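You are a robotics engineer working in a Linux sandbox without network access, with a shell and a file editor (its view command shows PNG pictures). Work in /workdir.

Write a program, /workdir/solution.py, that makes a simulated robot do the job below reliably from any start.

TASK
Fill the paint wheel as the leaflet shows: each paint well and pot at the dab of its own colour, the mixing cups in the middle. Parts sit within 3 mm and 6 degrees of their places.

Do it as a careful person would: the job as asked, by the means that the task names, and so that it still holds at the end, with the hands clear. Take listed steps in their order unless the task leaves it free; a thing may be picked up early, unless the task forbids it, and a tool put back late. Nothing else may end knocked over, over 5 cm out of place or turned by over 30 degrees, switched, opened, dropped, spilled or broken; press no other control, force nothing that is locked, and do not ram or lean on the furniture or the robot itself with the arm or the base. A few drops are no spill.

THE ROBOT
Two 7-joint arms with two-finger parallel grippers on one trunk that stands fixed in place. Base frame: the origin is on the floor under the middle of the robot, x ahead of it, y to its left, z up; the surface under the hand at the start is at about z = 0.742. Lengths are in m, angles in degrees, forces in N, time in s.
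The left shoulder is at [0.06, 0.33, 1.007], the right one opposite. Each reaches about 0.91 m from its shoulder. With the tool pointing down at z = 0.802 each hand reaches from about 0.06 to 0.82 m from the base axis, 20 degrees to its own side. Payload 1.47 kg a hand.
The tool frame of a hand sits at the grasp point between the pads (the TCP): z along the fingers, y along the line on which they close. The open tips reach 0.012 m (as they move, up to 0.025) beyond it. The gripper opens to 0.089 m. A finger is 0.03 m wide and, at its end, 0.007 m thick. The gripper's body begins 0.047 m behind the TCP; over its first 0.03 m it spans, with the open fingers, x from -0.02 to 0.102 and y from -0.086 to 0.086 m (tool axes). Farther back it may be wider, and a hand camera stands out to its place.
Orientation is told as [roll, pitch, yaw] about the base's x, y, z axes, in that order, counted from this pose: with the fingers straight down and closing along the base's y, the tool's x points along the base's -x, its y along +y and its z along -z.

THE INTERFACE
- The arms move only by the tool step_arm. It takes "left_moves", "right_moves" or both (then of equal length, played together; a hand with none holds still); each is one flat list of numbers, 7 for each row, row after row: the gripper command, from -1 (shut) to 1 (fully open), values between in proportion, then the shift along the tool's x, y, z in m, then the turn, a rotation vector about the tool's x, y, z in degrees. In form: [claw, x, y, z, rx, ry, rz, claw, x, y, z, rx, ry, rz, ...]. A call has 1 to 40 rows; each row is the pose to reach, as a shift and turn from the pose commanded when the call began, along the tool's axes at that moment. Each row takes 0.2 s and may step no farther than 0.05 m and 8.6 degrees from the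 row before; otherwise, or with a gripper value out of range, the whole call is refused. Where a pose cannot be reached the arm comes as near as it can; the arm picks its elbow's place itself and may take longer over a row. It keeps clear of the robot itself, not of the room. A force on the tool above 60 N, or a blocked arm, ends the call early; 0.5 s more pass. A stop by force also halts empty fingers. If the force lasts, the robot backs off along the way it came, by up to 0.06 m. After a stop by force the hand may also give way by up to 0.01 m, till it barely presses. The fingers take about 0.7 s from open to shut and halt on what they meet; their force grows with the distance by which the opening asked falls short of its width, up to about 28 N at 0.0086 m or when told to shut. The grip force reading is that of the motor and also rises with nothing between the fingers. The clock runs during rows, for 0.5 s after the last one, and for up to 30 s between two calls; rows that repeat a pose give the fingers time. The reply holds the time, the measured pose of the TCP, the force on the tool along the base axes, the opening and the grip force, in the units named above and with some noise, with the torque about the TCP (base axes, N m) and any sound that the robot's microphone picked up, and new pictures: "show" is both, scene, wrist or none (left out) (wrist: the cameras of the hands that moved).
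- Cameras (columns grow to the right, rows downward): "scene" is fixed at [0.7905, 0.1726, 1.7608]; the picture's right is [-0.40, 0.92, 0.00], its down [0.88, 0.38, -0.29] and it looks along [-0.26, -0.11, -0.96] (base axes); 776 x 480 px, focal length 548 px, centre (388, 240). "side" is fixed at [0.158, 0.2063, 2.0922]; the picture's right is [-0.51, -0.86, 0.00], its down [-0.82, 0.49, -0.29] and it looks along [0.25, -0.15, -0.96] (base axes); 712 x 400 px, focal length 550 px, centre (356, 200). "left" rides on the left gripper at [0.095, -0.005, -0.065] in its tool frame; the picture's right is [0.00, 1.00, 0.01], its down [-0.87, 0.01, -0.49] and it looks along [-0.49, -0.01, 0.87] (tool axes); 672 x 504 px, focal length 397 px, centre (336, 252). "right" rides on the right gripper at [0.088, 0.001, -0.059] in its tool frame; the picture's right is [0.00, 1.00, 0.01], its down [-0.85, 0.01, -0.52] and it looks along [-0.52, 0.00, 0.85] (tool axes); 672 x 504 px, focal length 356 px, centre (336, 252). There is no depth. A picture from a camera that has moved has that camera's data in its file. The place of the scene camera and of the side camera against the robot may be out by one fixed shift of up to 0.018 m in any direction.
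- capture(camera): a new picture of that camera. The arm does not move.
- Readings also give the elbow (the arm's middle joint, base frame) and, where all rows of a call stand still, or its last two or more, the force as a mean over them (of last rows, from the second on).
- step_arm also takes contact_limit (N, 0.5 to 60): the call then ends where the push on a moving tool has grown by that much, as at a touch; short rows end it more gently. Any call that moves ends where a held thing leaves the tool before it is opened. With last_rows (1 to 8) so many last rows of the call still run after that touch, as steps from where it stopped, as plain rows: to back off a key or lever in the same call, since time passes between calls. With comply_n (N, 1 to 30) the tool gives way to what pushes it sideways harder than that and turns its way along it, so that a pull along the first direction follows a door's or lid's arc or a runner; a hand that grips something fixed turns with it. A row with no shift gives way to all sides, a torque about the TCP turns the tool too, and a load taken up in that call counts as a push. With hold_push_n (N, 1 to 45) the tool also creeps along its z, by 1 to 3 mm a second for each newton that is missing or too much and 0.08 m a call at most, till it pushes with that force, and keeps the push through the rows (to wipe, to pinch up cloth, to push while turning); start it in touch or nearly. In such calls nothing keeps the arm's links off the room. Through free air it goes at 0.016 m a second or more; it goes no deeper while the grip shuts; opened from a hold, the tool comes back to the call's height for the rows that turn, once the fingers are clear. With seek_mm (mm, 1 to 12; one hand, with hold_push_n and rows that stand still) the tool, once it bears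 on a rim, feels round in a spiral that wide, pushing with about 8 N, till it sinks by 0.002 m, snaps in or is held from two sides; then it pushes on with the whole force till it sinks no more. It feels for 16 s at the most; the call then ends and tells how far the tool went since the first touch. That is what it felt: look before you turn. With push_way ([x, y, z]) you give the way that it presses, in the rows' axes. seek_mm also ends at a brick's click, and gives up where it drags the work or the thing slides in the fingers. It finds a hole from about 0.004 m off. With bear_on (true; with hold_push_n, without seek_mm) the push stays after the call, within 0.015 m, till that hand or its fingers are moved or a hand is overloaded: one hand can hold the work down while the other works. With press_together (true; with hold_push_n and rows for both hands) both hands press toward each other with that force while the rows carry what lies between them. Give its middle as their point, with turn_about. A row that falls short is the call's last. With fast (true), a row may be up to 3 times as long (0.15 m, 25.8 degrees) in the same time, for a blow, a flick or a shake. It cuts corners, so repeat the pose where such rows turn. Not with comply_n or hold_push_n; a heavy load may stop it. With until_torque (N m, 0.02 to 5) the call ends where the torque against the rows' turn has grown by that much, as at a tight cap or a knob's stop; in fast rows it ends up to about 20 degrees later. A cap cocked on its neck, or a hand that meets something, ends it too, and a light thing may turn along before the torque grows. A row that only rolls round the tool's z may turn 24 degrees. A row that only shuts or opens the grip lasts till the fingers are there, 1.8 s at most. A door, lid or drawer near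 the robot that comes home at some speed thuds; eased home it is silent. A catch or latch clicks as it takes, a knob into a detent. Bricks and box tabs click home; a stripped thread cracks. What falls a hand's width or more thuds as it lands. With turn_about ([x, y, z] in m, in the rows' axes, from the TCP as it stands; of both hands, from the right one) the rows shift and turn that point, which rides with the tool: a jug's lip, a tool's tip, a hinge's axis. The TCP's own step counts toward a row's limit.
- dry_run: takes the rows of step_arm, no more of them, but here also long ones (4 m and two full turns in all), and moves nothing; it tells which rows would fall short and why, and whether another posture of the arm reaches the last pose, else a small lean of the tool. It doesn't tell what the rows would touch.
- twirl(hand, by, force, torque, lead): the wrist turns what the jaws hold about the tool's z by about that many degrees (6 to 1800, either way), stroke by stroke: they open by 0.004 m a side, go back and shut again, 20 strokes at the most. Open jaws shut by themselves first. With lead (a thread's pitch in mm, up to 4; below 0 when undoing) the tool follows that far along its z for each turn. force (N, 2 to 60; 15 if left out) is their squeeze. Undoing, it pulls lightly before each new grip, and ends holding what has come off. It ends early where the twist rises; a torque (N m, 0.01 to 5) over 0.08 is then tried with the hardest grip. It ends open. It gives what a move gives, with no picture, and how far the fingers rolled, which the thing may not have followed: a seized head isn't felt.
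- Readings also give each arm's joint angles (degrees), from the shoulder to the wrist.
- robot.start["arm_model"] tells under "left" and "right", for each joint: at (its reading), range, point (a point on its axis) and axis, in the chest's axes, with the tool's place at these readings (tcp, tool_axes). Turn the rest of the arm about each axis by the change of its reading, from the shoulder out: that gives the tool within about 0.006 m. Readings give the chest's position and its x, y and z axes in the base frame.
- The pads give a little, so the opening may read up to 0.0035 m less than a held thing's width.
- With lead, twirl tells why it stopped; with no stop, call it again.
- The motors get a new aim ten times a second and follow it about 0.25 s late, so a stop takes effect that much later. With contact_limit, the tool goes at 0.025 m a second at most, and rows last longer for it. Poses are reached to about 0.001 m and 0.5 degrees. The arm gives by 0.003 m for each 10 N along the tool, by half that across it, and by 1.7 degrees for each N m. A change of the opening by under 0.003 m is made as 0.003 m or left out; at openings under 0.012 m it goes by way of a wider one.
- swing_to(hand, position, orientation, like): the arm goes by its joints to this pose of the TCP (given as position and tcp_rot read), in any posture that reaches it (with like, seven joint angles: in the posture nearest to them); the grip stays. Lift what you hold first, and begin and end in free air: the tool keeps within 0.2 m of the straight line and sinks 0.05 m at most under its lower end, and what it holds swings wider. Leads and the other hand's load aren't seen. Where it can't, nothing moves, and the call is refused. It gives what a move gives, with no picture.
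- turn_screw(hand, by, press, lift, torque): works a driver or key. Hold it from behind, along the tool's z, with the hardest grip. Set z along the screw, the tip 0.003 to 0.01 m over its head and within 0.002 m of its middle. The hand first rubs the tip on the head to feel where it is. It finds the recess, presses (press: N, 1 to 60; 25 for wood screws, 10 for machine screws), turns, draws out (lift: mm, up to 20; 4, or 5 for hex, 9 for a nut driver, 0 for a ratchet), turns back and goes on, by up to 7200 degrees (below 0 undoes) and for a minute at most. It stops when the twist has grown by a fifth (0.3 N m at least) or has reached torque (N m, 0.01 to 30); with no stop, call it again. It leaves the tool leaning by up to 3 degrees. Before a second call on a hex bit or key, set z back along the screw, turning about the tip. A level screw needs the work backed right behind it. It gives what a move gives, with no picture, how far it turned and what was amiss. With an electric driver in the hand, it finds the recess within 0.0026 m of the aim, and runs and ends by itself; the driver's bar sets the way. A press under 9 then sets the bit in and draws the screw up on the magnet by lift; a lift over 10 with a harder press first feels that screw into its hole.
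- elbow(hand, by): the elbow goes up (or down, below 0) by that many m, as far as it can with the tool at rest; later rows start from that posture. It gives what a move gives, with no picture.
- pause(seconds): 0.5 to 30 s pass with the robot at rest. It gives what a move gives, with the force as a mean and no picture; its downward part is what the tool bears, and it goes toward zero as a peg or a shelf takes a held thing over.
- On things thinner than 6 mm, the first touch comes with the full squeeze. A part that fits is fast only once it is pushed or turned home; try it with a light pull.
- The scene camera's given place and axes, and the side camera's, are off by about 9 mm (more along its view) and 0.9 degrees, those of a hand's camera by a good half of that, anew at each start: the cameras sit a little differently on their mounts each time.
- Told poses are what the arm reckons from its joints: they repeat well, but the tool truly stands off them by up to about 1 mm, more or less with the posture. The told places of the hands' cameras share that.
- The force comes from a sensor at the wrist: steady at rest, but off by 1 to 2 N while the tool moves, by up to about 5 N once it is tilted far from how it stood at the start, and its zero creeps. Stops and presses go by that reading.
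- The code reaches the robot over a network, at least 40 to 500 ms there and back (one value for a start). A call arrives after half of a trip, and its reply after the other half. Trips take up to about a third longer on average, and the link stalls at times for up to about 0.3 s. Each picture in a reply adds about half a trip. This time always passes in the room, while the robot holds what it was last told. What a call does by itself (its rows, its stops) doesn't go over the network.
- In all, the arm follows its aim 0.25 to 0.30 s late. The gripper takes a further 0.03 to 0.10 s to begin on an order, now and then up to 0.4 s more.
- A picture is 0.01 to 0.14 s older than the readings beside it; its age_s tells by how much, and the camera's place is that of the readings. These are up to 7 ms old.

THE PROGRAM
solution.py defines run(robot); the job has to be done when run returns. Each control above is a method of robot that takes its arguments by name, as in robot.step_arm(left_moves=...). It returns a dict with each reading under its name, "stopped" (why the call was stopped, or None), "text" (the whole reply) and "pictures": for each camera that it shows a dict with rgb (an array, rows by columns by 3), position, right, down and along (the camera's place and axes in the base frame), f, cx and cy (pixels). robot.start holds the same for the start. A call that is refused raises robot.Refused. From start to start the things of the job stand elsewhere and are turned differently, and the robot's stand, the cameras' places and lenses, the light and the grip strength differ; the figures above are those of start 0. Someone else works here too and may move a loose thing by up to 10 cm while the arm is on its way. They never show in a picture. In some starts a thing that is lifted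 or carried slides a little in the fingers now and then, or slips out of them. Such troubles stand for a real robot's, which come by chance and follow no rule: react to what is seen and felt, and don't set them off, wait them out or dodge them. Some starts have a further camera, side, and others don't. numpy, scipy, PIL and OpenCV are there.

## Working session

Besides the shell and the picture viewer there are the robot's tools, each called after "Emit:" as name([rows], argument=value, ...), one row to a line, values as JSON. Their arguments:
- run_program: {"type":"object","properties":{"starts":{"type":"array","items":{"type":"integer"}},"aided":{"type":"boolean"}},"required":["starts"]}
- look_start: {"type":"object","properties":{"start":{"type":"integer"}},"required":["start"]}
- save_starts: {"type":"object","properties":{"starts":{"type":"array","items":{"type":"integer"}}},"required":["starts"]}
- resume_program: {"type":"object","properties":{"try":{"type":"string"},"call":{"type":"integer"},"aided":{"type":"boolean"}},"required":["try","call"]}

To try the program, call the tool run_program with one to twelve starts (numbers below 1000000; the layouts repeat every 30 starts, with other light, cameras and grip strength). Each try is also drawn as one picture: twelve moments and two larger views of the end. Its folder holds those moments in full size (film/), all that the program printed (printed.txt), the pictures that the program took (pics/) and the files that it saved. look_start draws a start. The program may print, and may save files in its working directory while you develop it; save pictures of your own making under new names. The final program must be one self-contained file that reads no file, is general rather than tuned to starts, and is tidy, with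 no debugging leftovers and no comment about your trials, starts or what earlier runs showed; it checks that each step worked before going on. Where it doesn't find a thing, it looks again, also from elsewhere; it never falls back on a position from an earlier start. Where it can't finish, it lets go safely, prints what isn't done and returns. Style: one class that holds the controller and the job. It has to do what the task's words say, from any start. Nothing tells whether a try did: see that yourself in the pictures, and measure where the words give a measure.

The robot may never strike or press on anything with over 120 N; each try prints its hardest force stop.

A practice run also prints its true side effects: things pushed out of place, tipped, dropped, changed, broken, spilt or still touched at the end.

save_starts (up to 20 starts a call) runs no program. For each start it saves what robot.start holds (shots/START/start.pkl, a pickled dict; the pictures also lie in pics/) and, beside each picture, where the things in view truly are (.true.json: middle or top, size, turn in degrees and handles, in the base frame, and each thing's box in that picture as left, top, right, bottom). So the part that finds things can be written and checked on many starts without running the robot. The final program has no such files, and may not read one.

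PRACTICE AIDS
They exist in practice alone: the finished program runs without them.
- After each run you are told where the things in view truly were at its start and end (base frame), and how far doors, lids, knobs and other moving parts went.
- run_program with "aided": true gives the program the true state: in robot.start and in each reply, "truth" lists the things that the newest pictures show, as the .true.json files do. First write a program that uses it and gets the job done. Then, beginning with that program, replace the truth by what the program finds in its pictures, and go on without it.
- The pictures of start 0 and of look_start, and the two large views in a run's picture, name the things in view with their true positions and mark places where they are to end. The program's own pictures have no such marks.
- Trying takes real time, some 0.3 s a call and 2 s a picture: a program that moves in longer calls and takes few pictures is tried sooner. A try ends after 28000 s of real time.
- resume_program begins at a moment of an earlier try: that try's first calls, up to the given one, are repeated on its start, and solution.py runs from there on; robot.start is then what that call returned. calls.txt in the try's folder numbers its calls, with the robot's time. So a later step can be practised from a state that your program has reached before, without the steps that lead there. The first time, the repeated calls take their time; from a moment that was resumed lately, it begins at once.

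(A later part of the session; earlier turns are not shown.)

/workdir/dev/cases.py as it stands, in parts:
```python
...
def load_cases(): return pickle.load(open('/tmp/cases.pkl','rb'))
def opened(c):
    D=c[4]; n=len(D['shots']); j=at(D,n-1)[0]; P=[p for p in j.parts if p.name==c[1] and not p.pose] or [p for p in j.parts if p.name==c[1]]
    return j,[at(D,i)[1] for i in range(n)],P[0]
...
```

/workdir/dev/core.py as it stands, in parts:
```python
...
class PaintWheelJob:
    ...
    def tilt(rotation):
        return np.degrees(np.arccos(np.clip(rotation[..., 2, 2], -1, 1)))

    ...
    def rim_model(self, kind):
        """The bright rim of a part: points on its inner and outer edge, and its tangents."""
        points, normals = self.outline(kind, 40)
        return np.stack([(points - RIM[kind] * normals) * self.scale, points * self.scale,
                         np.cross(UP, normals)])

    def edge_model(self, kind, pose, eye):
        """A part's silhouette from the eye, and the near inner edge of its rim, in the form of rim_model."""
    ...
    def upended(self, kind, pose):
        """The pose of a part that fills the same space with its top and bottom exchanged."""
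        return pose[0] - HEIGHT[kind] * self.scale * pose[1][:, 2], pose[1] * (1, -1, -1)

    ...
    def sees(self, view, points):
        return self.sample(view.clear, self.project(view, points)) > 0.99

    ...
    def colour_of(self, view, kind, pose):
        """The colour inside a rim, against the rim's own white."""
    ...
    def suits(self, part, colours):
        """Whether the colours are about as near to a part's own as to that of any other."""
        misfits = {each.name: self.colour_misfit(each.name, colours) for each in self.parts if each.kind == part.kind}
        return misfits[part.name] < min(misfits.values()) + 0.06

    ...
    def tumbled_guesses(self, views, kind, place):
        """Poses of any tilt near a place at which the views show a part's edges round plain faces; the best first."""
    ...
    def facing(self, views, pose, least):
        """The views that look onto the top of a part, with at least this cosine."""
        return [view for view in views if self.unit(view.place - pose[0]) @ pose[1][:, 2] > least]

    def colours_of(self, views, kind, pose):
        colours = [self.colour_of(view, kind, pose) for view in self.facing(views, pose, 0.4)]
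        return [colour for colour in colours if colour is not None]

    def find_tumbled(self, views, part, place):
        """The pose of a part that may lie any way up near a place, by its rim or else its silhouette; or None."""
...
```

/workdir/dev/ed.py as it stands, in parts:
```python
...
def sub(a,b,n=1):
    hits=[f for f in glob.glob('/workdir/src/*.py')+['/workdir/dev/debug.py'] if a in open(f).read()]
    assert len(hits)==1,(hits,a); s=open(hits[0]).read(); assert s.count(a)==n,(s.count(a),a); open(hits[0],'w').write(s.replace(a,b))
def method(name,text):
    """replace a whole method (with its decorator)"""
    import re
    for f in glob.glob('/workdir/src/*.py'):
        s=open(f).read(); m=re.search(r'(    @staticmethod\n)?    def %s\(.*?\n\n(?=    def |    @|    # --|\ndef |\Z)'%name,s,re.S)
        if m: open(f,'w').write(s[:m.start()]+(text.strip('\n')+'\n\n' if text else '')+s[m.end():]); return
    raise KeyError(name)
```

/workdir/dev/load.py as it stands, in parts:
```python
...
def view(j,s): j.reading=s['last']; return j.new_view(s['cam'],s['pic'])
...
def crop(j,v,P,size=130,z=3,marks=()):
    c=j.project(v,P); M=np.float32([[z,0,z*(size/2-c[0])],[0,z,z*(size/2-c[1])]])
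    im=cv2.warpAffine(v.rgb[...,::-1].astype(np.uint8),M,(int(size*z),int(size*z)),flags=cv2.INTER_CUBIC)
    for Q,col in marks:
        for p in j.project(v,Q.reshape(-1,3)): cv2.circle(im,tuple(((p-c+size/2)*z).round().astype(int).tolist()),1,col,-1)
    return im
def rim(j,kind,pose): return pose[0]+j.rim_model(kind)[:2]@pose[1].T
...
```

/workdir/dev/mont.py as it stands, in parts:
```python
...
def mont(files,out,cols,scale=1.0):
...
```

```bash
cd /workdir; sed -n 215,420p src/70_job.py; cat dev/debug.py; cat dev/t28.py dev/cases.py
```

```text
    def lower(self, move):
        """Carries the held part over its target, looks, and lowers it; tells whether it came all the way down."""
        hand = move.hand
        for height in (HOVER, 2.5 * HOVER):
            if not self.travel(hand, move.leave + height * LIFT) or not self.holds(move):
                return False
            view = self.look(hand)
            held = self.held_pose(view, move, 0.0003, 0.0025)
            if not move.seat or self.follow_wheel(view, [self.hull(move.part.kind, held, 0.002)]):
                break
        move.leave = self.aim(move, held)
        above = move.leave + HOVER * LIFT
        if np.linalg.norm((above - self.hand_pose(hand)) / ROW) > 1 and not self.travel(hand, above):
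            return False
        if self.step(hand, self.line(self.hand_pose(hand), move.leave + 0.02 * LIFT, 0.6)):
            self.step(hand, move.leave + np.outer(np.r_[0.016, 0.012, 0.009:-0.002:-0.0015], LIFT), contact_limit=8)
        if move.seat and 0.0022 < self.tool(hand)[0][2] - move.leave[2] < 0.009:
            self.step(hand, self.hand_pose(hand)[None], hold_push_n=4, seek_mm=3,
                      push_way=(-UP @ self.tool(hand)[1]).tolist())
        return self.tool(hand)[0][2] - move.leave[2] < (0.003 if move.seat else 0.007)

    def let_go(self, hand):
        """Lowers whatever the hand holds till it bears on something, and leaves it there."""
        if self.reading[hand + "_opening"] > self.jaws[hand] + 0.002:
            pose = self.hand_pose(hand)
            self.step(hand, self.line(pose, pose + (self.table + 0.028 - pose[2]) * LIFT, 0.3), contact_limit=5)
            self.set_jaws(hand, self.reading[hand + "_opening"] + 0.005)
            self.rise(hand)

    def put(self, move):
        """Sets the held part down at the move's target, or else where it came from, and looks where it is."""
        hand, part = move.hand, move.part
        for attempt in range(5):
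            if attempt == 3:
                move.seat, move.target, move.leave, move.leave_room = None, move.origin, move.take, move.take_room
            down = self.lower(move)
            part.lost_at = self.tool(hand)[0]
            if down:
                self.set_jaws(hand, move.width + 0.003 + np.clip(move.leave_room, 0.001, 0.006))
            if part.lost_at[2] < move.leave[2] + HOVER / 2:
                self.rise(hand)
            if not self.holds(move):
                break
        self.let_go(hand)
        if down:
            view = self.look(hand)
            if not move.seat:
                self.update_parts([view], move.target[0][:2] - 0.05, move.target[0][:2] + 0.05)
                return
            part.seat, part.pose = move.seat, self.seated_pose(move.seat)
            self.follow_wheel(view)
            if not self.sits_in(view, move.seat):
                self.lose(part, part.pose[0])

    # ------------------------------------------------------------------ bottles in the way

    def find_cap(self, place):
        """The middle of the cap or mouth of the bottle that stands near a place, or None."""
        place, step, border = np.r_[place[:2], self.table + 0.17], 0.0025, 13
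        views = list(self.close_views(self.nearer_hand(place), place, (0, 70, 130, -70, -130), (24, 12, 12, 12, 12)))
        if len(views) < 2:
            return None
        grid = self.sheet(place[:2] - 0.125, place[:2] + 0.125, self.table, step)
        grid = grid + np.arange(0.06, 0.3, step)[:, None, None, None] * UP
        spokes, caps = self.toward(np.arange(0, 360, 22.5)), grid[(slice(border, -border),) * 3]
        field = self.edge_field(views, grid)
        layers = [self.edge_strength(field, np.cross(UP, spoke)) for spoke in spokes]
        score = np.max([self.shifted_mean(layers, np.roll(radius * spokes, 1, 1) / step, border)
                        for radius in CAP_RADII], 0)
        score *= self.room_gap(caps - 0.05 * UP) < 0.012
        best = np.unravel_index((score + caps[..., 2]).argmax(), score.shape)
        return caps[best] if score[best] > 0.2 else None

    def mark_bottle(self, cap, present):
        """Enters a bottle among the tall things, or takes it out."""
        cells = np.moveaxis(np.indices(self.tall.shape), 0, -1) * CELL + np.r_[SPACE_LOW, self.table]
        if present:
            self.tall = np.minimum(self.tall, self.bottle_gap(cells, cap))
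        else:
            self.set_tall((self.tall < 0) & (self.bottle_gap(cells, cap + UP) > 0.05))

    def bottle_route(self, hand, cap, goals):
        """Hand poses that take a bottle straight to the first of the goals with a clear way, or None."""
        outward = self.unit((cap - self.shoulder[hand]) * (1, 1, 0))
        for goal in goals:
            caps = np.linspace(cap, np.r_[goal[:2], cap[2]], 16)
            track = caps[3:] + (self.table - cap[2]) * UP
            if np.min([self.kit_gap(track, None), self.leaflet_gap(track), self.edge_gap(track),
                       self.room_gap(track + 0.1 * UP)]) < BOTTLE_RADIUS + 0.004:
                continue
            for lean in range(0, 45, 4):
                poses = np.array([np.r_[each - 0.013 * UP, lean * outward[:2], self.bearing(outward)] for each in caps])
                room = self.freedom(hand, np.vstack([poses, poses + HOVER * LIFT]))
                if room.gap.min() > 0.005 and room.spare.min() > 8:
                    return poses
        return None

    def shift_bottle(self, cap, goals):
        """Carries a bottle by its cap, just clear of the table, toward one of the goals; returns where it ends."""
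        hand, tall = self.nearer_hand(cap), self.tall
        self.mark_bottle(cap, False)
        poses, self.tall = self.bottle_route(hand, cap, goals), tall
        if poses is None or not self.travel(hand, poses[0] + HOVER * LIFT):
            return cap
        if self.step(hand, self.line(self.hand_pose(hand), poses[0], 0.1), contact_limit=4):
            self.set_jaws(hand, 0)
            if self.reading[hand + "_opening"] > 0.006:
                if self.step(hand, poses[np.r_[0, :len(poses), -1]] + 0.007 * LIFT):
                    self.step(hand, self.line(self.hand_pose(hand), poses[-1], 0.03), contact_limit=6)
                self.mark_bottle(cap, False)
                cap = np.r_[self.tool(hand)[0][:2], cap[2]]
                self.mark_bottle(cap, True)
            self.set_jaws(hand, FULL_OPENING)
        self.rise(hand)
        return cap

    def make_way(self, part, seat):
        """Sets aside a bottle that keeps the hands from a part or from its seat; tells whether it did."""
        tall, self.tall = self.tall, np.ones_like(self.tall)
        move, self.tall = self.plan_move(part, seat), tall
        if np.isinf(move.cost):
            return False
        middles, radii = self.arm_balls(move.hand, self.posture(move.hand, np.array([move.take, move.leave])))
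        home = self.find_cap(middles.reshape(-1, 3)[(self.room_gap(middles) - radii).argmin()])
        if home is None:
            return False
        goals = home + self.sheet((-0.18, -0.18), (0.19, 0.19), 0, 0.02).reshape(-1, 3)
        gaps = (self.bottle_gap(middles, goals[:, None, None]) - radii).min((1, 2))
        order = np.argsort(0.2 * np.linalg.norm(goals - home, axis=1) - np.minimum(gaps, 0.035))
        cap = self.shift_bottle(home, goals[order][gaps[order] > 0.005])
        if cap is not home:
            self.set_aside.append(Record(home=home, cap=cap))
        return cap is not home

    def put_back(self, bottle):
        """Returns a bottle to where it stood; tells whether it is there."""
        for _ in range(3):
            cap = self.find_cap(bottle.cap)
            bottle.cap = self.shift_bottle(bottle.cap if cap is None else cap, [bottle.home])
            if np.linalg.norm((bottle.cap - bottle.home)[:2]) < 0.01:
                return True
        return False

    # ------------------------------------------------------------------ the job

    def fill(self, seat):
        """Works on a seat till its part sits in it, or can't be brought there."""
        for _ in range(10):
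            if any(part.seat is seat for part in self.parts):
                return
            loose = [part for part in self.parts if part.name == seat.name and not part.seat]
            for part in loose:
                if not part.pose:
                    self.search(part)
            if any(part.seat for part in loose):
                continue
            moves = [self.plan_move(part, seat) for part in loose if part.pose]
            move = min(moves, key=lambda move: move.cost, default=None)
            if not move or np.isinf(move.cost) and not self.make_way(move.part, seat):
                return
            if np.isfinite(move.cost) and self.take(move):
                self.put(move)

    def inspect(self):
        """Looks over the wheel, and counts any part as lost that no view shows in its seat."""
        doubtful = self.seated()
        for view in self.close_views(self.nearer_hand(self.wheel[0]), self.wheel[0] + 0.06 * UP, (0, 90, -90), (24, 12, 12)):
            self.follow_wheel(view)
            doubtful = [part for part in doubtful if not self.sits_in(view, part.seat)]
            if not doubtful:
                break
        for part in doubtful:
            self.lose(part, part.pose[0])

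    def fill_wheel(self):
        for _ in range(3):
            for name in sum(LEAFLET_STEPS, ()):
                seats = [seat for seat in self.seats if seat.name == name]
                for seat in sorted(seats, key=lambda seat: -self.seated_pose(seat)[0][0]):
                    self.fill(seat)
            self.inspect()
            if len(self.seated()) == len(self.seats):
                return

    def run(self):
        try:
            if self.take_stock():
                self.fill_wheel()
            else:
                print("The paint wheel wasn't found.")
            for bottle in reversed(self.set_aside):
                if not self.put_back(bottle):
                    print("A bottle that was in the way isn't back in its place.")
        except self.robot.Refused as refusal:
            print(f"A move was refused: {refusal}")
        for hand in HANDS:
            with suppress(self.robot.Refused):
                self.let_go(hand)
                self.park(hand)
        missing = [f"{part.name} {part.kind}" for part in self.parts if not part.seat]
        print("Not done: " + ", ".join(missing) + "." if missing else "The paint wheel is filled.")


def run(robot):
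    PaintWheelJob(robot).run()


# ---- development appendix
import pickle, time, traceback
class Dev(PaintWheelJob):
    def __init__(s, robot):
        s.f=open('log.txt','w'); s.fits=[]; s.shots=[]; s.reading=robot.start; s.events=[]; np.set_printoptions(suppress=True,precision=3,linewidth=220)
        super().__init__(robot)
        if NO_SIDE and int(abs(robot.start['left_position'][0])*1e4)%2: s.fixed_cameras=['scene']; s.ev('noside')
    def log(s,*a): print('%.0f'%s.reading['time'],*a,file=s.f,flush=True)
    def ev(s,t): s.events.append(t); s.log('!!',t)
    def state(s): return pickle.dumps({k:v for k,v in vars(s).items() if k in('mount','cast','table','scale','wheel','leaflet','front','walls','parts','seats','set_aside','jaws','fixed_cameras')})
    def look(s,camera):
        o=s.robot.capture(camera=camera); p=dict(o['pictures'][camera]); v=s.new_view(camera,p)
        p['rgb']=cv2.imencode('.png',np.asarray(p['rgb']))[1]
        s.shots.append(dict(cam=camera,pic=p,last={k:x for k,x in s.reading.items() if k not in('pictures','arm_model')},state=s.state(),truth=o.get('truth'),tag=traceback.extract_stack()[-2].name))
        s.log('  look',len(s.shots)-1,camera); return v
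    def step(s,hand,poses,**k):
        ok=super().step(hand,poses,**k); r=s.reading
        if k or not ok: s.log('  step',hand,list(k)[:1],'err',((s.tool(hand)[0]-poses[-1,:3])*1000).round(1),'F',r[hand+'_ft_force'],r[hand+'_opening'],(r['stopped'] or '')[:60])
        if 'seek_mm' in k: s.ev('seek%.0f'%((s.tool(hand)[0]-poses[-1,:3])[2]*1000)); s.log('  ',r['text'].split('time:')[0][:300].replace('\n',' '))
        if 'left the tool' in (r['stopped'] or ''): s.ev('SLIP'); s.log(r['stopped'][:20],len(poses),s.tool(hand)[0])
        elif not ok and not k: s.ev('SHORT'); s.log(poses[-1],r['text'])
        return ok
    def set_jaws(s,hand,o): super().set_jaws(hand,o); s.log('  jaws %.4f'%o,s.reading[hand+'_opening'],s.reading[hand+'_finger_force'],s.reading[hand+'_ft_force'])
    def route(s,hand,a,b):
        t=time.process_time(); r=super().route(hand,a,b); t=time.process_time()-t
        if r is None: s.ev('noroute'); s.log(hand,a,b,vars(s.freedom(hand,np.array([a,b]))))
        elif t>.5: s.log('  route',len(r),'%.1fs'%t)
        return r
    def plan_move(s,part,seat):
        t=time.process_time(); m=super().plan_move(part,seat)
        s.log('plan',part.name,m.hand,'cost %.1f'%m.cost,'seat' if m.seat else 'STAGE',m.take,m.leave,'w %.4f room %.4f %.4f'%(m.width,m.take_room,m.leave_room),'%.1fs'%(time.process_time()-t))
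        if np.isinf(m.cost): s.ev('noplan '+part.name)
        return m
    def take(s,m):
        r=super().take(m)
        if not r: s.ev(('moved ' if m.part.pose else 'notake ')+m.part.name)
        elif not m.seat: s.ev('stage '+m.part.name)
        return r
    def lower(s,m):
        r=super().lower(m)
        if not r and s.holds(m): s.ev('high '+m.part.name)
        return r
    def put(s,m):
        super().put(m)
        if m.seat and not m.part.seat: s.ev('NOTSEATED')
    def find_tumbled(s,views,part,place):
        t=time.process_time(); r=super().find_tumbled(views,part,place); s.log('tumbled',part.name,place,r and r[0],'%.1fs'%(time.process_time()-t))
        s.ev('found z%.0f t%.0f'%((r[0][2]-s.table)*1000,s.tilt(r[1])) if r else 'notfound'); return r
    def inspect(s):
        n=len(s.seated()); super().inspect()
        if len(s.seated())<n: s.ev('INSPECT %d'%(n-len(s.seated())))
    def find_cap(s,place):
        t=time.process_time(); r=super().find_cap(place); s.ev('cap %s'%(None if r is None else (r-s.table*UP))); s.log(place,'%.1fs'%(time.process_time()-t)); return r
    def shift_bottle(s,cap,goals):
        r=super().shift_bottle(cap,goals); s.ev('shifted %s'%(r-cap)[:2]); return r
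    def search(s,part,*a): s.log('search '+part.name); return super().search(part,*a)
    def fit(s,*a,**k): s.lastfit=super().fit(*a,**k); s.fits.append(s.lastfit); return s.lastfit
    def held_pose(s,view,m,*a):
        part=m.part; s.fits=[]; h=m.hold; s.shots[-1]['held']=pickle.dumps((part,m)); r=super().held_pose(view,m,*a); f=s.lastfit
        d=(m.hold[0]-h[0])*1000; a=Rotation.from_matrix(m.hold[1]@h[1].T).as_rotvec(degrees=True)
        s.log('  held q%.2f'%s.fits[0].quality,'best %.2f'%max(x.quality for x in s.fits),d.round(1),a.round(1))
        if r is None: s.ev('noheld '+part.name)
        elif np.linalg.norm(d)>2.2 or np.linalg.norm(a)>4: s.ev('slid%.0f'%np.linalg.norm(d))
        return r
    def follow_wheel(s,view,*a):
        w=s.wheel; r=super().follow_wheel(view,*a); f=s.lastfit
        s.log('  wheel q%.2f n%d'%(f.quality,f.agreeing),((f.pose[0]-w[0])*1000).round(1),Rotation.from_matrix(f.pose[1]@w[1].T).as_rotvec(degrees=True).round(2))
        if not r and a: s.ev('nowheel')
        elif np.linalg.norm(s.wheel[0]-w[0])>.003: s.ev('wheelmoved')
        return r
    def sits_in(s,view,seat):
        r=super().sits_in(view,seat); f=s.lastfit
        s.log('  sits',seat.name,r,'q%.2f'%f.quality,((f.pose[0]-s.seated_pose(seat)[0])*1000).round(1),'%.1f'%s.tilt(f.pose[1])); return r
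    def topple(s,part):
        sites=lambda pose:{h:s.grip_site(h,part,pose) for h in HANDS}
        rg=np.random.default_rng(int(s.reading['time']*10)); tilt=rg.uniform(*STRESS[0]); height=rg.uniform(*STRESS[1]); on=rg.uniform()<STRESS[2]
        st=sites(part.pose); M=[]
        for spot,R in s.free_spots(part,30):
            if on: spot=s.on_wheel(np.r_[rg.uniform(-.15,.15,2),0])
            R=R@s.turn(s.toward(rg.choice([0,90,180,270]))*tilt)
            T=(np.r_[spot[:2],s.table+height+.015*on-s.hull(part.kind,(0,R))[:,2].min()],R); M.append(s.best_move(st,sites(T),T))
            if M[-1].cost<8: break
        m=min(M,key=lambda m:m.cost); m.part,m.seat=part,None
        if np.isfinite(m.cost) and PaintWheelJob.take(s,m):
            if not s.travel(m.hand,m.leave): return s.put(m)
            s.jaws[m.hand]=m.width+.012; s.step(m.hand,m.leave+np.outer((.3,.7,1,1),np.r_[rg.uniform(-.025,.025,2),0,0,0,0])); part.lost_at=s.tool(m.hand)[0]
            t=[x for x in s.robot.capture(camera=m.hand).get('truth') or [] if x['name'].startswith(part.name)]
            s.ev('DROP %s t%s'%(part.name[:4],t[0]['tilt'] if t else '?'))
    def fill(s,seat):
        p=[p for p in s.parts if p.name==seat.name and not p.seat and p.pose]
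        if STRESS and p and not hasattr(p[0],'dropped'): p[0].dropped=1; s.topple(p[0])
        super().fill(seat)
    def look_round(s,part,place,*a):
        if not (STRESS and a): super().look_round(part,place,*a)
    def take_stock(s):
        r=super().take_stock()
        s.log('stock',s.wheel[0],s.bearing(s.wheel[1][:,0]),s.table,s.scale,len(s.located()),s.walls,s.leaflet[0])
        if len(s.located())<19: s.ev('located %d'%len(s.located()))
        return r

def run(robot):
    j=Dev(robot)
    try: j.run()
    finally:
        print('; '.join(j.events)[:1300], 'cpu %.0f'%time.process_time())
        pickle.dump({'shots':j.shots,'start':robot.start,'tall':None if j.tall is None else j.tall.astype(np.float16),'state':j.state()},open('data.pkl','wb'))
NO_SIDE=False
STRESS=((0,0),(.06,.14),.9)
from cases import *
from bench import patch
from multiprocessing import Pool
C=load_cases()
exec(sys.argv[2] if len(sys.argv)>2 else '')
def one(k):
    cv2.setNumThreads(1); c=C[k]; j,V,part=opened(c); t=c[3]; G=[]; part.pose=None; part.seat=None
    f=j.tumbled_guesses
    def g(*a): G[:]=f(*a); return G
    j.tumbled_guesses=g
    for n in sorted({min(3,len(V)),len(V)}):
        p=j.find_tumbled(V[:n],part,c[2])
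        if p: break
    s='%d %s T%s n%d s%.2f '%(k,c[1][:4],t and t['tilt'],n,G[0].score if G else 0)
    if not p: return s+'NONE'+(' far' if t and abs(c[2]-t['centre'])[:2].max()>.12 else '')
    mid=j.hull(part.kind,p).mean(0)
    if t and np.linalg.norm(mid-t['centre'])<.0035 and abs(j.tilt(p[1])-t['tilt'])<5: return str(k)
    return s+'t%d '%j.tilt(p[1])+('d%.0f'%(1000*np.linalg.norm(mid-t['centre'])) if t else '')
with Pool() as p: print(' | '.join(p.map(one,eval(sys.argv[1]),1)))
from load import *
import os
def build():
    out=[]
    for d in sorted(glob.glob('/workdir/runs/01[2-9]_*/data.pkl')+glob.glob('/workdir/runs/02*/data.pkl')):
        D=run_(d.split('/')[3]); C=list(tumble_cases(D)); seen=[]
        for k,(name,place,seq) in enumerate(C):
            if not seq or k+1<len(C) and C[k+1][2][:1]==seq[:1]: continue
            if any(n==name and np.linalg.norm(p-place)<.01 for n,p in seen): continue
            seen.append((name,place)); T=[t for t in [tru(D,i,name) for i in seq] if t]
            out.append((d.split('/')[3],name,place,T[-1] if T else None,dict(D,shots=[D['shots'][i] for i in seq])))
    pickle.dump(out,open('/tmp/cases.pkl','wb'))
def load_cases(): return pickle.load(open('/tmp/cases.pkl','rb'))
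def opened(c):
    D=c[4]; n=len(D['shots']); j=at(D,n-1)[0]; P=[p for p in j.parts if p.name==c[1] and not p.pose] or [p for p in j.parts if p.name==c[1]]
    return j,[at(D,i)[1] for i in range(n)],P[0]
if __name__=='__main__':
    build(); ims=[]
    for k,c in enumerate(load_cases()):
        t=c[3]
        if t and t['tilt']<45 or not t and len(c[4]['shots'])<4: continue
        j,V,p=opened(c); P=np.array(t['centre']) if t else c[2]
        for v in ([v for v in V if j.sees(v,P)]+V)[:2]:
            im=cv2.resize(crop(j,v,P,150 if t else 400,1),(160,160),interpolation=cv2.INTER_AREA); cv2.putText(im,'%d %s %s'%(k,c[1][:5],t and t['tilt']),(2,14),0,.5,(0,255,255),1); ims.append(im)
    mont(ims,'/workdir/view/a.png',10); print(k+1)
```

```bash
cd /workdir/dev; cat ed.py build.sh; sed -n 1,80p load.py; cat > e1.py <<'EOF'
from ed import *
method('find_tumbled','''    def painted_side(self, views, part, pose):
        """The pose or its upended twin, whichever has the part's own colour on top and a blank bottom; or None."""
        twins = pose, self.upended(part.kind, pose)
        for face, back in sorted((twins, twins[::-1]), key=lambda pair: -len(self.facing(views, pair[0], 0.4))):
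            colours = [self.colour_of(view, part.kind, face) for view in self.facing(views, face, 0.4)]
            colours = [colour for colour in colours if colour is not None]
            if colours and np.median(colours, 0).min() > 0.93:
                return back
            if colours and self.suits(part, colours):
                return face
        return None

    def find_tumbled(self, views, part, place):
        """The pose of a part that may lie any way up near a place, by its rim or else its silhouette; or None."""
        guesses, slack = self.tumbled_guesses(views, part.kind, place), (0.003, 0.003, 0.003, 8, 8, 8)
        fits = [self.fit(self.facing(views, guess.pose, 0.15), self.rim_model(part.kind), guess.pose, slack)
                for guess in guesses if len(self.facing(views, guess.pose, 0.15)) > 1]
        for fit in sorted(fits, key=lambda fit: -fit.agreeing):
            if fit.quality > 0.62 and fit.agreeing > 45 and self.painted_side(views, part, fit.pose) is fit.pose:
                return fit.pose
        for fit in [guess for guess in guesses if guess.score > 0.2 and len(views) > 3]:
            for _ in range(2):
                models = [self.edge_model(part.kind, fit.pose, view.place) for view in views]
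                fit = self.fit(views, models, fit.pose, slack)
            pose = self.painted_side(views, part, fit.pose)
            if pose and fit.quality > 0.29:
                return pose
        return None
''')
sub('''    def colours_of(self, views, kind, pose):
        colours = [self.colour_of(view, kind, pose) for view in self.facing(views, pose, 0.4)]
        return [colour for colour in colours if colour is not None]

''','')
EOF
python3 e1.py; ./build.sh; export OMP_NUM_THREADS=1; ls /tmp/cases.pkl; time python3 t28.py "range(101)"
```

```text
import glob
def sub(a,b,n=1):
    hits=[f for f in glob.glob('/workdir/src/*.py')+['/workdir/dev/debug.py'] if a in open(f).read()]
    assert len(hits)==1,(hits,a); s=open(hits[0]).read(); assert s.count(a)==n,(s.count(a),a); open(hits[0],'w').write(s.replace(a,b))
def method(name,text):
    """replace a whole method (with its decorator)"""
    import re
    for f in glob.glob('/workdir/src/*.py'):
        s=open(f).read(); m=re.search(r'(    @staticmethod\n)?    def %s\(.*?\n\n(?=    def |    @|    # --|\ndef |\Z)'%name,s,re.S)
        if m: open(f,'w').write(s[:m.start()]+(text.strip('\n')+'\n\n' if text else '')+s[m.end():]); return
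    raise KeyError(name)
#!/bin/sh
cd /workdir && cat src/*.py dev/debug.py > solution.py && python3 -c "import solution" && wc -l src/*.py | tail -1
import sys,glob,pickle,types,time; sys.path.insert(0,'/workdir/dev')
import numpy as np,cv2
from geo import truth; from mont import mont
open('/workdir/dev/core.py','w').write(''.join(open(f).read() for f in sorted(glob.glob('/workdir/src/*.py'))))
from core import *
np.set_printoptions(suppress=True,linewidth=200,precision=3)
def job_for(start): return PaintWheelJob(types.SimpleNamespace(start=start))
def shots(run):
    D=pickle.load(open(f'/workdir/runs/{run}/data.pkl','rb')); return D,job_for(D['start'])
def view(j,s): j.reading=s['last']; return j.new_view(s['cam'],s['pic'])
def cal(run):
    d,V=pickle.load(open(f'/workdir/runs/{run}/cal.pkl','rb')); j=job_for(d['robot'].start); vars(j).update(d); return j,V
def run_(name):
    d=sorted(glob.glob(f'/workdir/runs/{name}/data.pkl' if 'start' in str(name) else f'/workdir/runs/*_start{name}/data.pkl'))[-1][:-9]
    D=pickle.load(open(d+'/data.pkl','rb')); D['dir']=d; return D
def at(D,i,final=False):
    s=D['shots'][i]; j=job_for(D['start']); vars(j).update(pickle.loads(s['state']))
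    if final: vars(j).update({k:v for k,v in pickle.loads(D['shots'][final]['state']).items()})
    if D['tall'] is not None and j.front: j.tall=D['tall'].astype(float)
    j.reading=s['last']; return j,j.new_view(s['cam'],dict(s['pic'],rgb=cv2.imdecode(s['pic']['rgb'],-1)))
def pic(D,i): 
    im=cv2.imdecode(D['shots'][i]['pic']['rgb'],-1)[...,::-1].copy(); cv2.putText(im,str(i),(5,25),0,.9,(0,255,255),2); return im
def crop(j,v,P,size=130,z=3,marks=()):
    c=j.project(v,P); M=np.float32([[z,0,z*(size/2-c[0])],[0,z,z*(size/2-c[1])]])
    im=cv2.warpAffine(v.rgb[...,::-1].astype(np.uint8),M,(int(size*z),int(size*z)),flags=cv2.INTER_CUBIC)
    for Q,col in marks:
        for p in j.project(v,Q.reshape(-1,3)): cv2.circle(im,tuple(((p-c+size/2)*z).round().astype(int).tolist()),1,col,-1)
    return im
def rim(j,kind,pose): return pose[0]+j.rim_model(kind)[:2]@pose[1].T
import re
def looks_before(D,pat):
    out=[];last=None
    for l in open(D['dir']+'/log.txt'):
        m=re.search(r'look (\d+)',l)
        if m: last=int(m.group(1))
        if re.search(pat,l) and last not in out: out.append(last)
    return out
def held(D,i):
    j,v=at(D,i);p,m=pickle.loads(D['shots'][i]['held']);pl,ax=j.tool(m.hand);return j,v,p,m,(pl+ax@m.hold[0],ax@m.hold[1])
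def edges(j,v,k,pose): return pose[0]+j.edge_model(k,pose,v.place)[0]@pose[1].T
def tru(D,i,name):
    t=D['shots'][i]['truth'] or []
    t=[x for x in (t['things'] if isinstance(t,dict) else t) if x['name'].startswith(name)]
    return t[0] if t else None
def tumble_cases(D):
    last=None; seq=[]
    for l in open(D['dir']+'/log.txt'):
        m=re.search(r'look (\d+)',l)
        if m:
            i=int(m.group(1)); seq=(seq if len(seq)<8 else [])+[i] if D['shots'][i]['tag']=='close_views' else []
        m=re.search(r'tumbled ([a-z ]+) \[([^\]]*)\]',l)
        if m: yield m.group(1),np.array(m.group(2).split(),float),list(seq)
 1600 total
/tmp/cases.pkl
0 lemo T0 n3 s0.19 NONE | 1 | 2 | 3 | 4 | 5 | 6 | 7 | 8 | 9 | 10 oran T0 n3 s0.26 t0 d4 | 11 | 12 | 13 ochr T0 n7 s0.15 NONE far | 14 | 15 | 16 | 17 mixi TNone n3 s0.23 t0  | 18 mixi TNone n3 s0.23 t0  | 19 | 20 | 21 | 22 | 23 | 24 sap  T90 n7 s0.39 t96 d1 | 25 | 26 | 27 | 28 | 29 | 30 | 31 | 32 | 33 pale T90 n6 s0.13 NONE far | 34 pale T90 n7 s0.17 NONE far | 35 pale T90 n8 s0.10 NONE far | 36 pale T90 n6 s0.15 NONE far | 37 pale T90 n7 s0.10 NONE far | 38 pale T90 n5 s0.15 NONE far | 39 | 40 mixi TNone n7 s0.30 t88  | 41 | 42 | 43 | 44 | 45 | 46 | 47 turq T180 n8 s0.30 t176 d82 | 48 | 49 | 50 rose T0 n3 s0.19 NONE | 51 | 52 | 53 umbe TNone n8 s0.23 t158  | 54 sap  TNone n3 s0.31 t0  | 55 sand TNone n3 s0.25 NONE | 56 crim TNone n3 s0.27 NONE | 57 mint TNone n3 s0.24 t0  | 58 sky  TNone n3 s0.29 t24  | 59 mixi TNone n3 s0.21 t13  | 60 mixi TNone n3 s0.22 t0  | 61 umbe TNone n8 s0.43 t177  | 62 scar T90 n8 s0.32 t93 d4 | 63 | 64 | 65 | 66 | 67 | 68 | 69 | 70 | 71 | 72 | 73 | 74 | 75 sand TNone n3 s0.26 t0  | 76 crim TNone n3 s0.32 NONE | 77 mint T165 n8 s0.35 t13 d1 | 78 sky  T90 n8 s0.23 NONE far | 79 mixi TNone n3 s0.30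 t0  | 80 mixi TNone n3 s0.23 t0  | 81 | 82 | 83 | 84 | 85 | 86 | 87 | 88 | 89 | 90 | 91 | 92 | 93 | 94 sand TNone n3 s0.33 t0  | 95 | 96 | 97 sky  T90 n8 s0.18 NONE far | 98 mixi TNone n8 s0.23 t90  | 99 mixi TNone n8 s0.16 NONE | 100
real	4m24.158s
user	8m15.196s
sys	0m12.443s
```

```bash
cd /workdir/dev; cat > t40.py <<'EOF'
from cases import *
C=load_cases(); ims=[]
for k in eval(sys.argv[1]):
    c=C[k]; j,V,part=opened(c); t=c[3]; part.pose=None; part.seat=None
    f=j.painted_side; L=[]
    def g(views,part,pose):
        r=f(views,part,pose)
        out=[]
        for face in pose,j.upended(part.kind,pose):
            col=[j.colour_of(v,part.kind,face) for v in j.facing(views,face,.4)]; col=[x for x in col if x is not None]
            out.append((len(col),np.median(col,0) if col else None))
        if len(L)<3: print(k,c[1],'tilt %d'%j.tilt(pose[1]),pose[0],out,r and r is pose)
        L.append(pose)
        return r
    j.painted_side=g
    p=j.find_tumbled(V,part,c[2]); print('  ->',p and p[0],len(L),t and t['centre'])
    p=p or (L[0] if L else None)
    P=p[0] if p else c[2]
    for v in ([v for v in V if j.sees(v,P)]*3)[:5]: ims.append(crop(j,v,P,110,2,[(rim(j,part.kind,p),(0,255,0))] if p else []))
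mont(ims,'/workdir/view/a.png',5)
EOF
export OMP_NUM_THREADS=1; python3 t40.py "[77,76,56,47]"
```

```text
77 mint green tilt 15 [0.741 0.078 0.787] [(8, array([0.96 , 0.959, 0.939])), (0, None)] False
77 mint green tilt 13 [0.74  0.077 0.787] [(8, array([0.946, 0.941, 0.922])), (0, None)] True
  -> [0.74  0.077 0.787] 2 [0.74, 0.076, 0.777]
76 crimson tilt 0 [ 0.773 -0.191  0.771] [(2, array([0.992, 0.989, 0.985])), (0, None)] False
  -> None 1 None
  -> None 0 None
47 turquoise tilt 1 [ 0.613 -0.321  0.761] [(8, array([0.973, 0.971, 0.958])), (0, None)] False
47 turquoise tilt 2 [ 0.692 -0.298  0.761] [(6, array([0.992, 0.986, 0.973])), (0, None)] False
47 turquoise tilt 3 [ 0.691 -0.298  0.761] [(8, array([1.02 , 1.015, 1.012])), (0, None)] False
  -> [ 0.692 -0.298  0.742] 3 [0.613, -0.321, 0.754]
```

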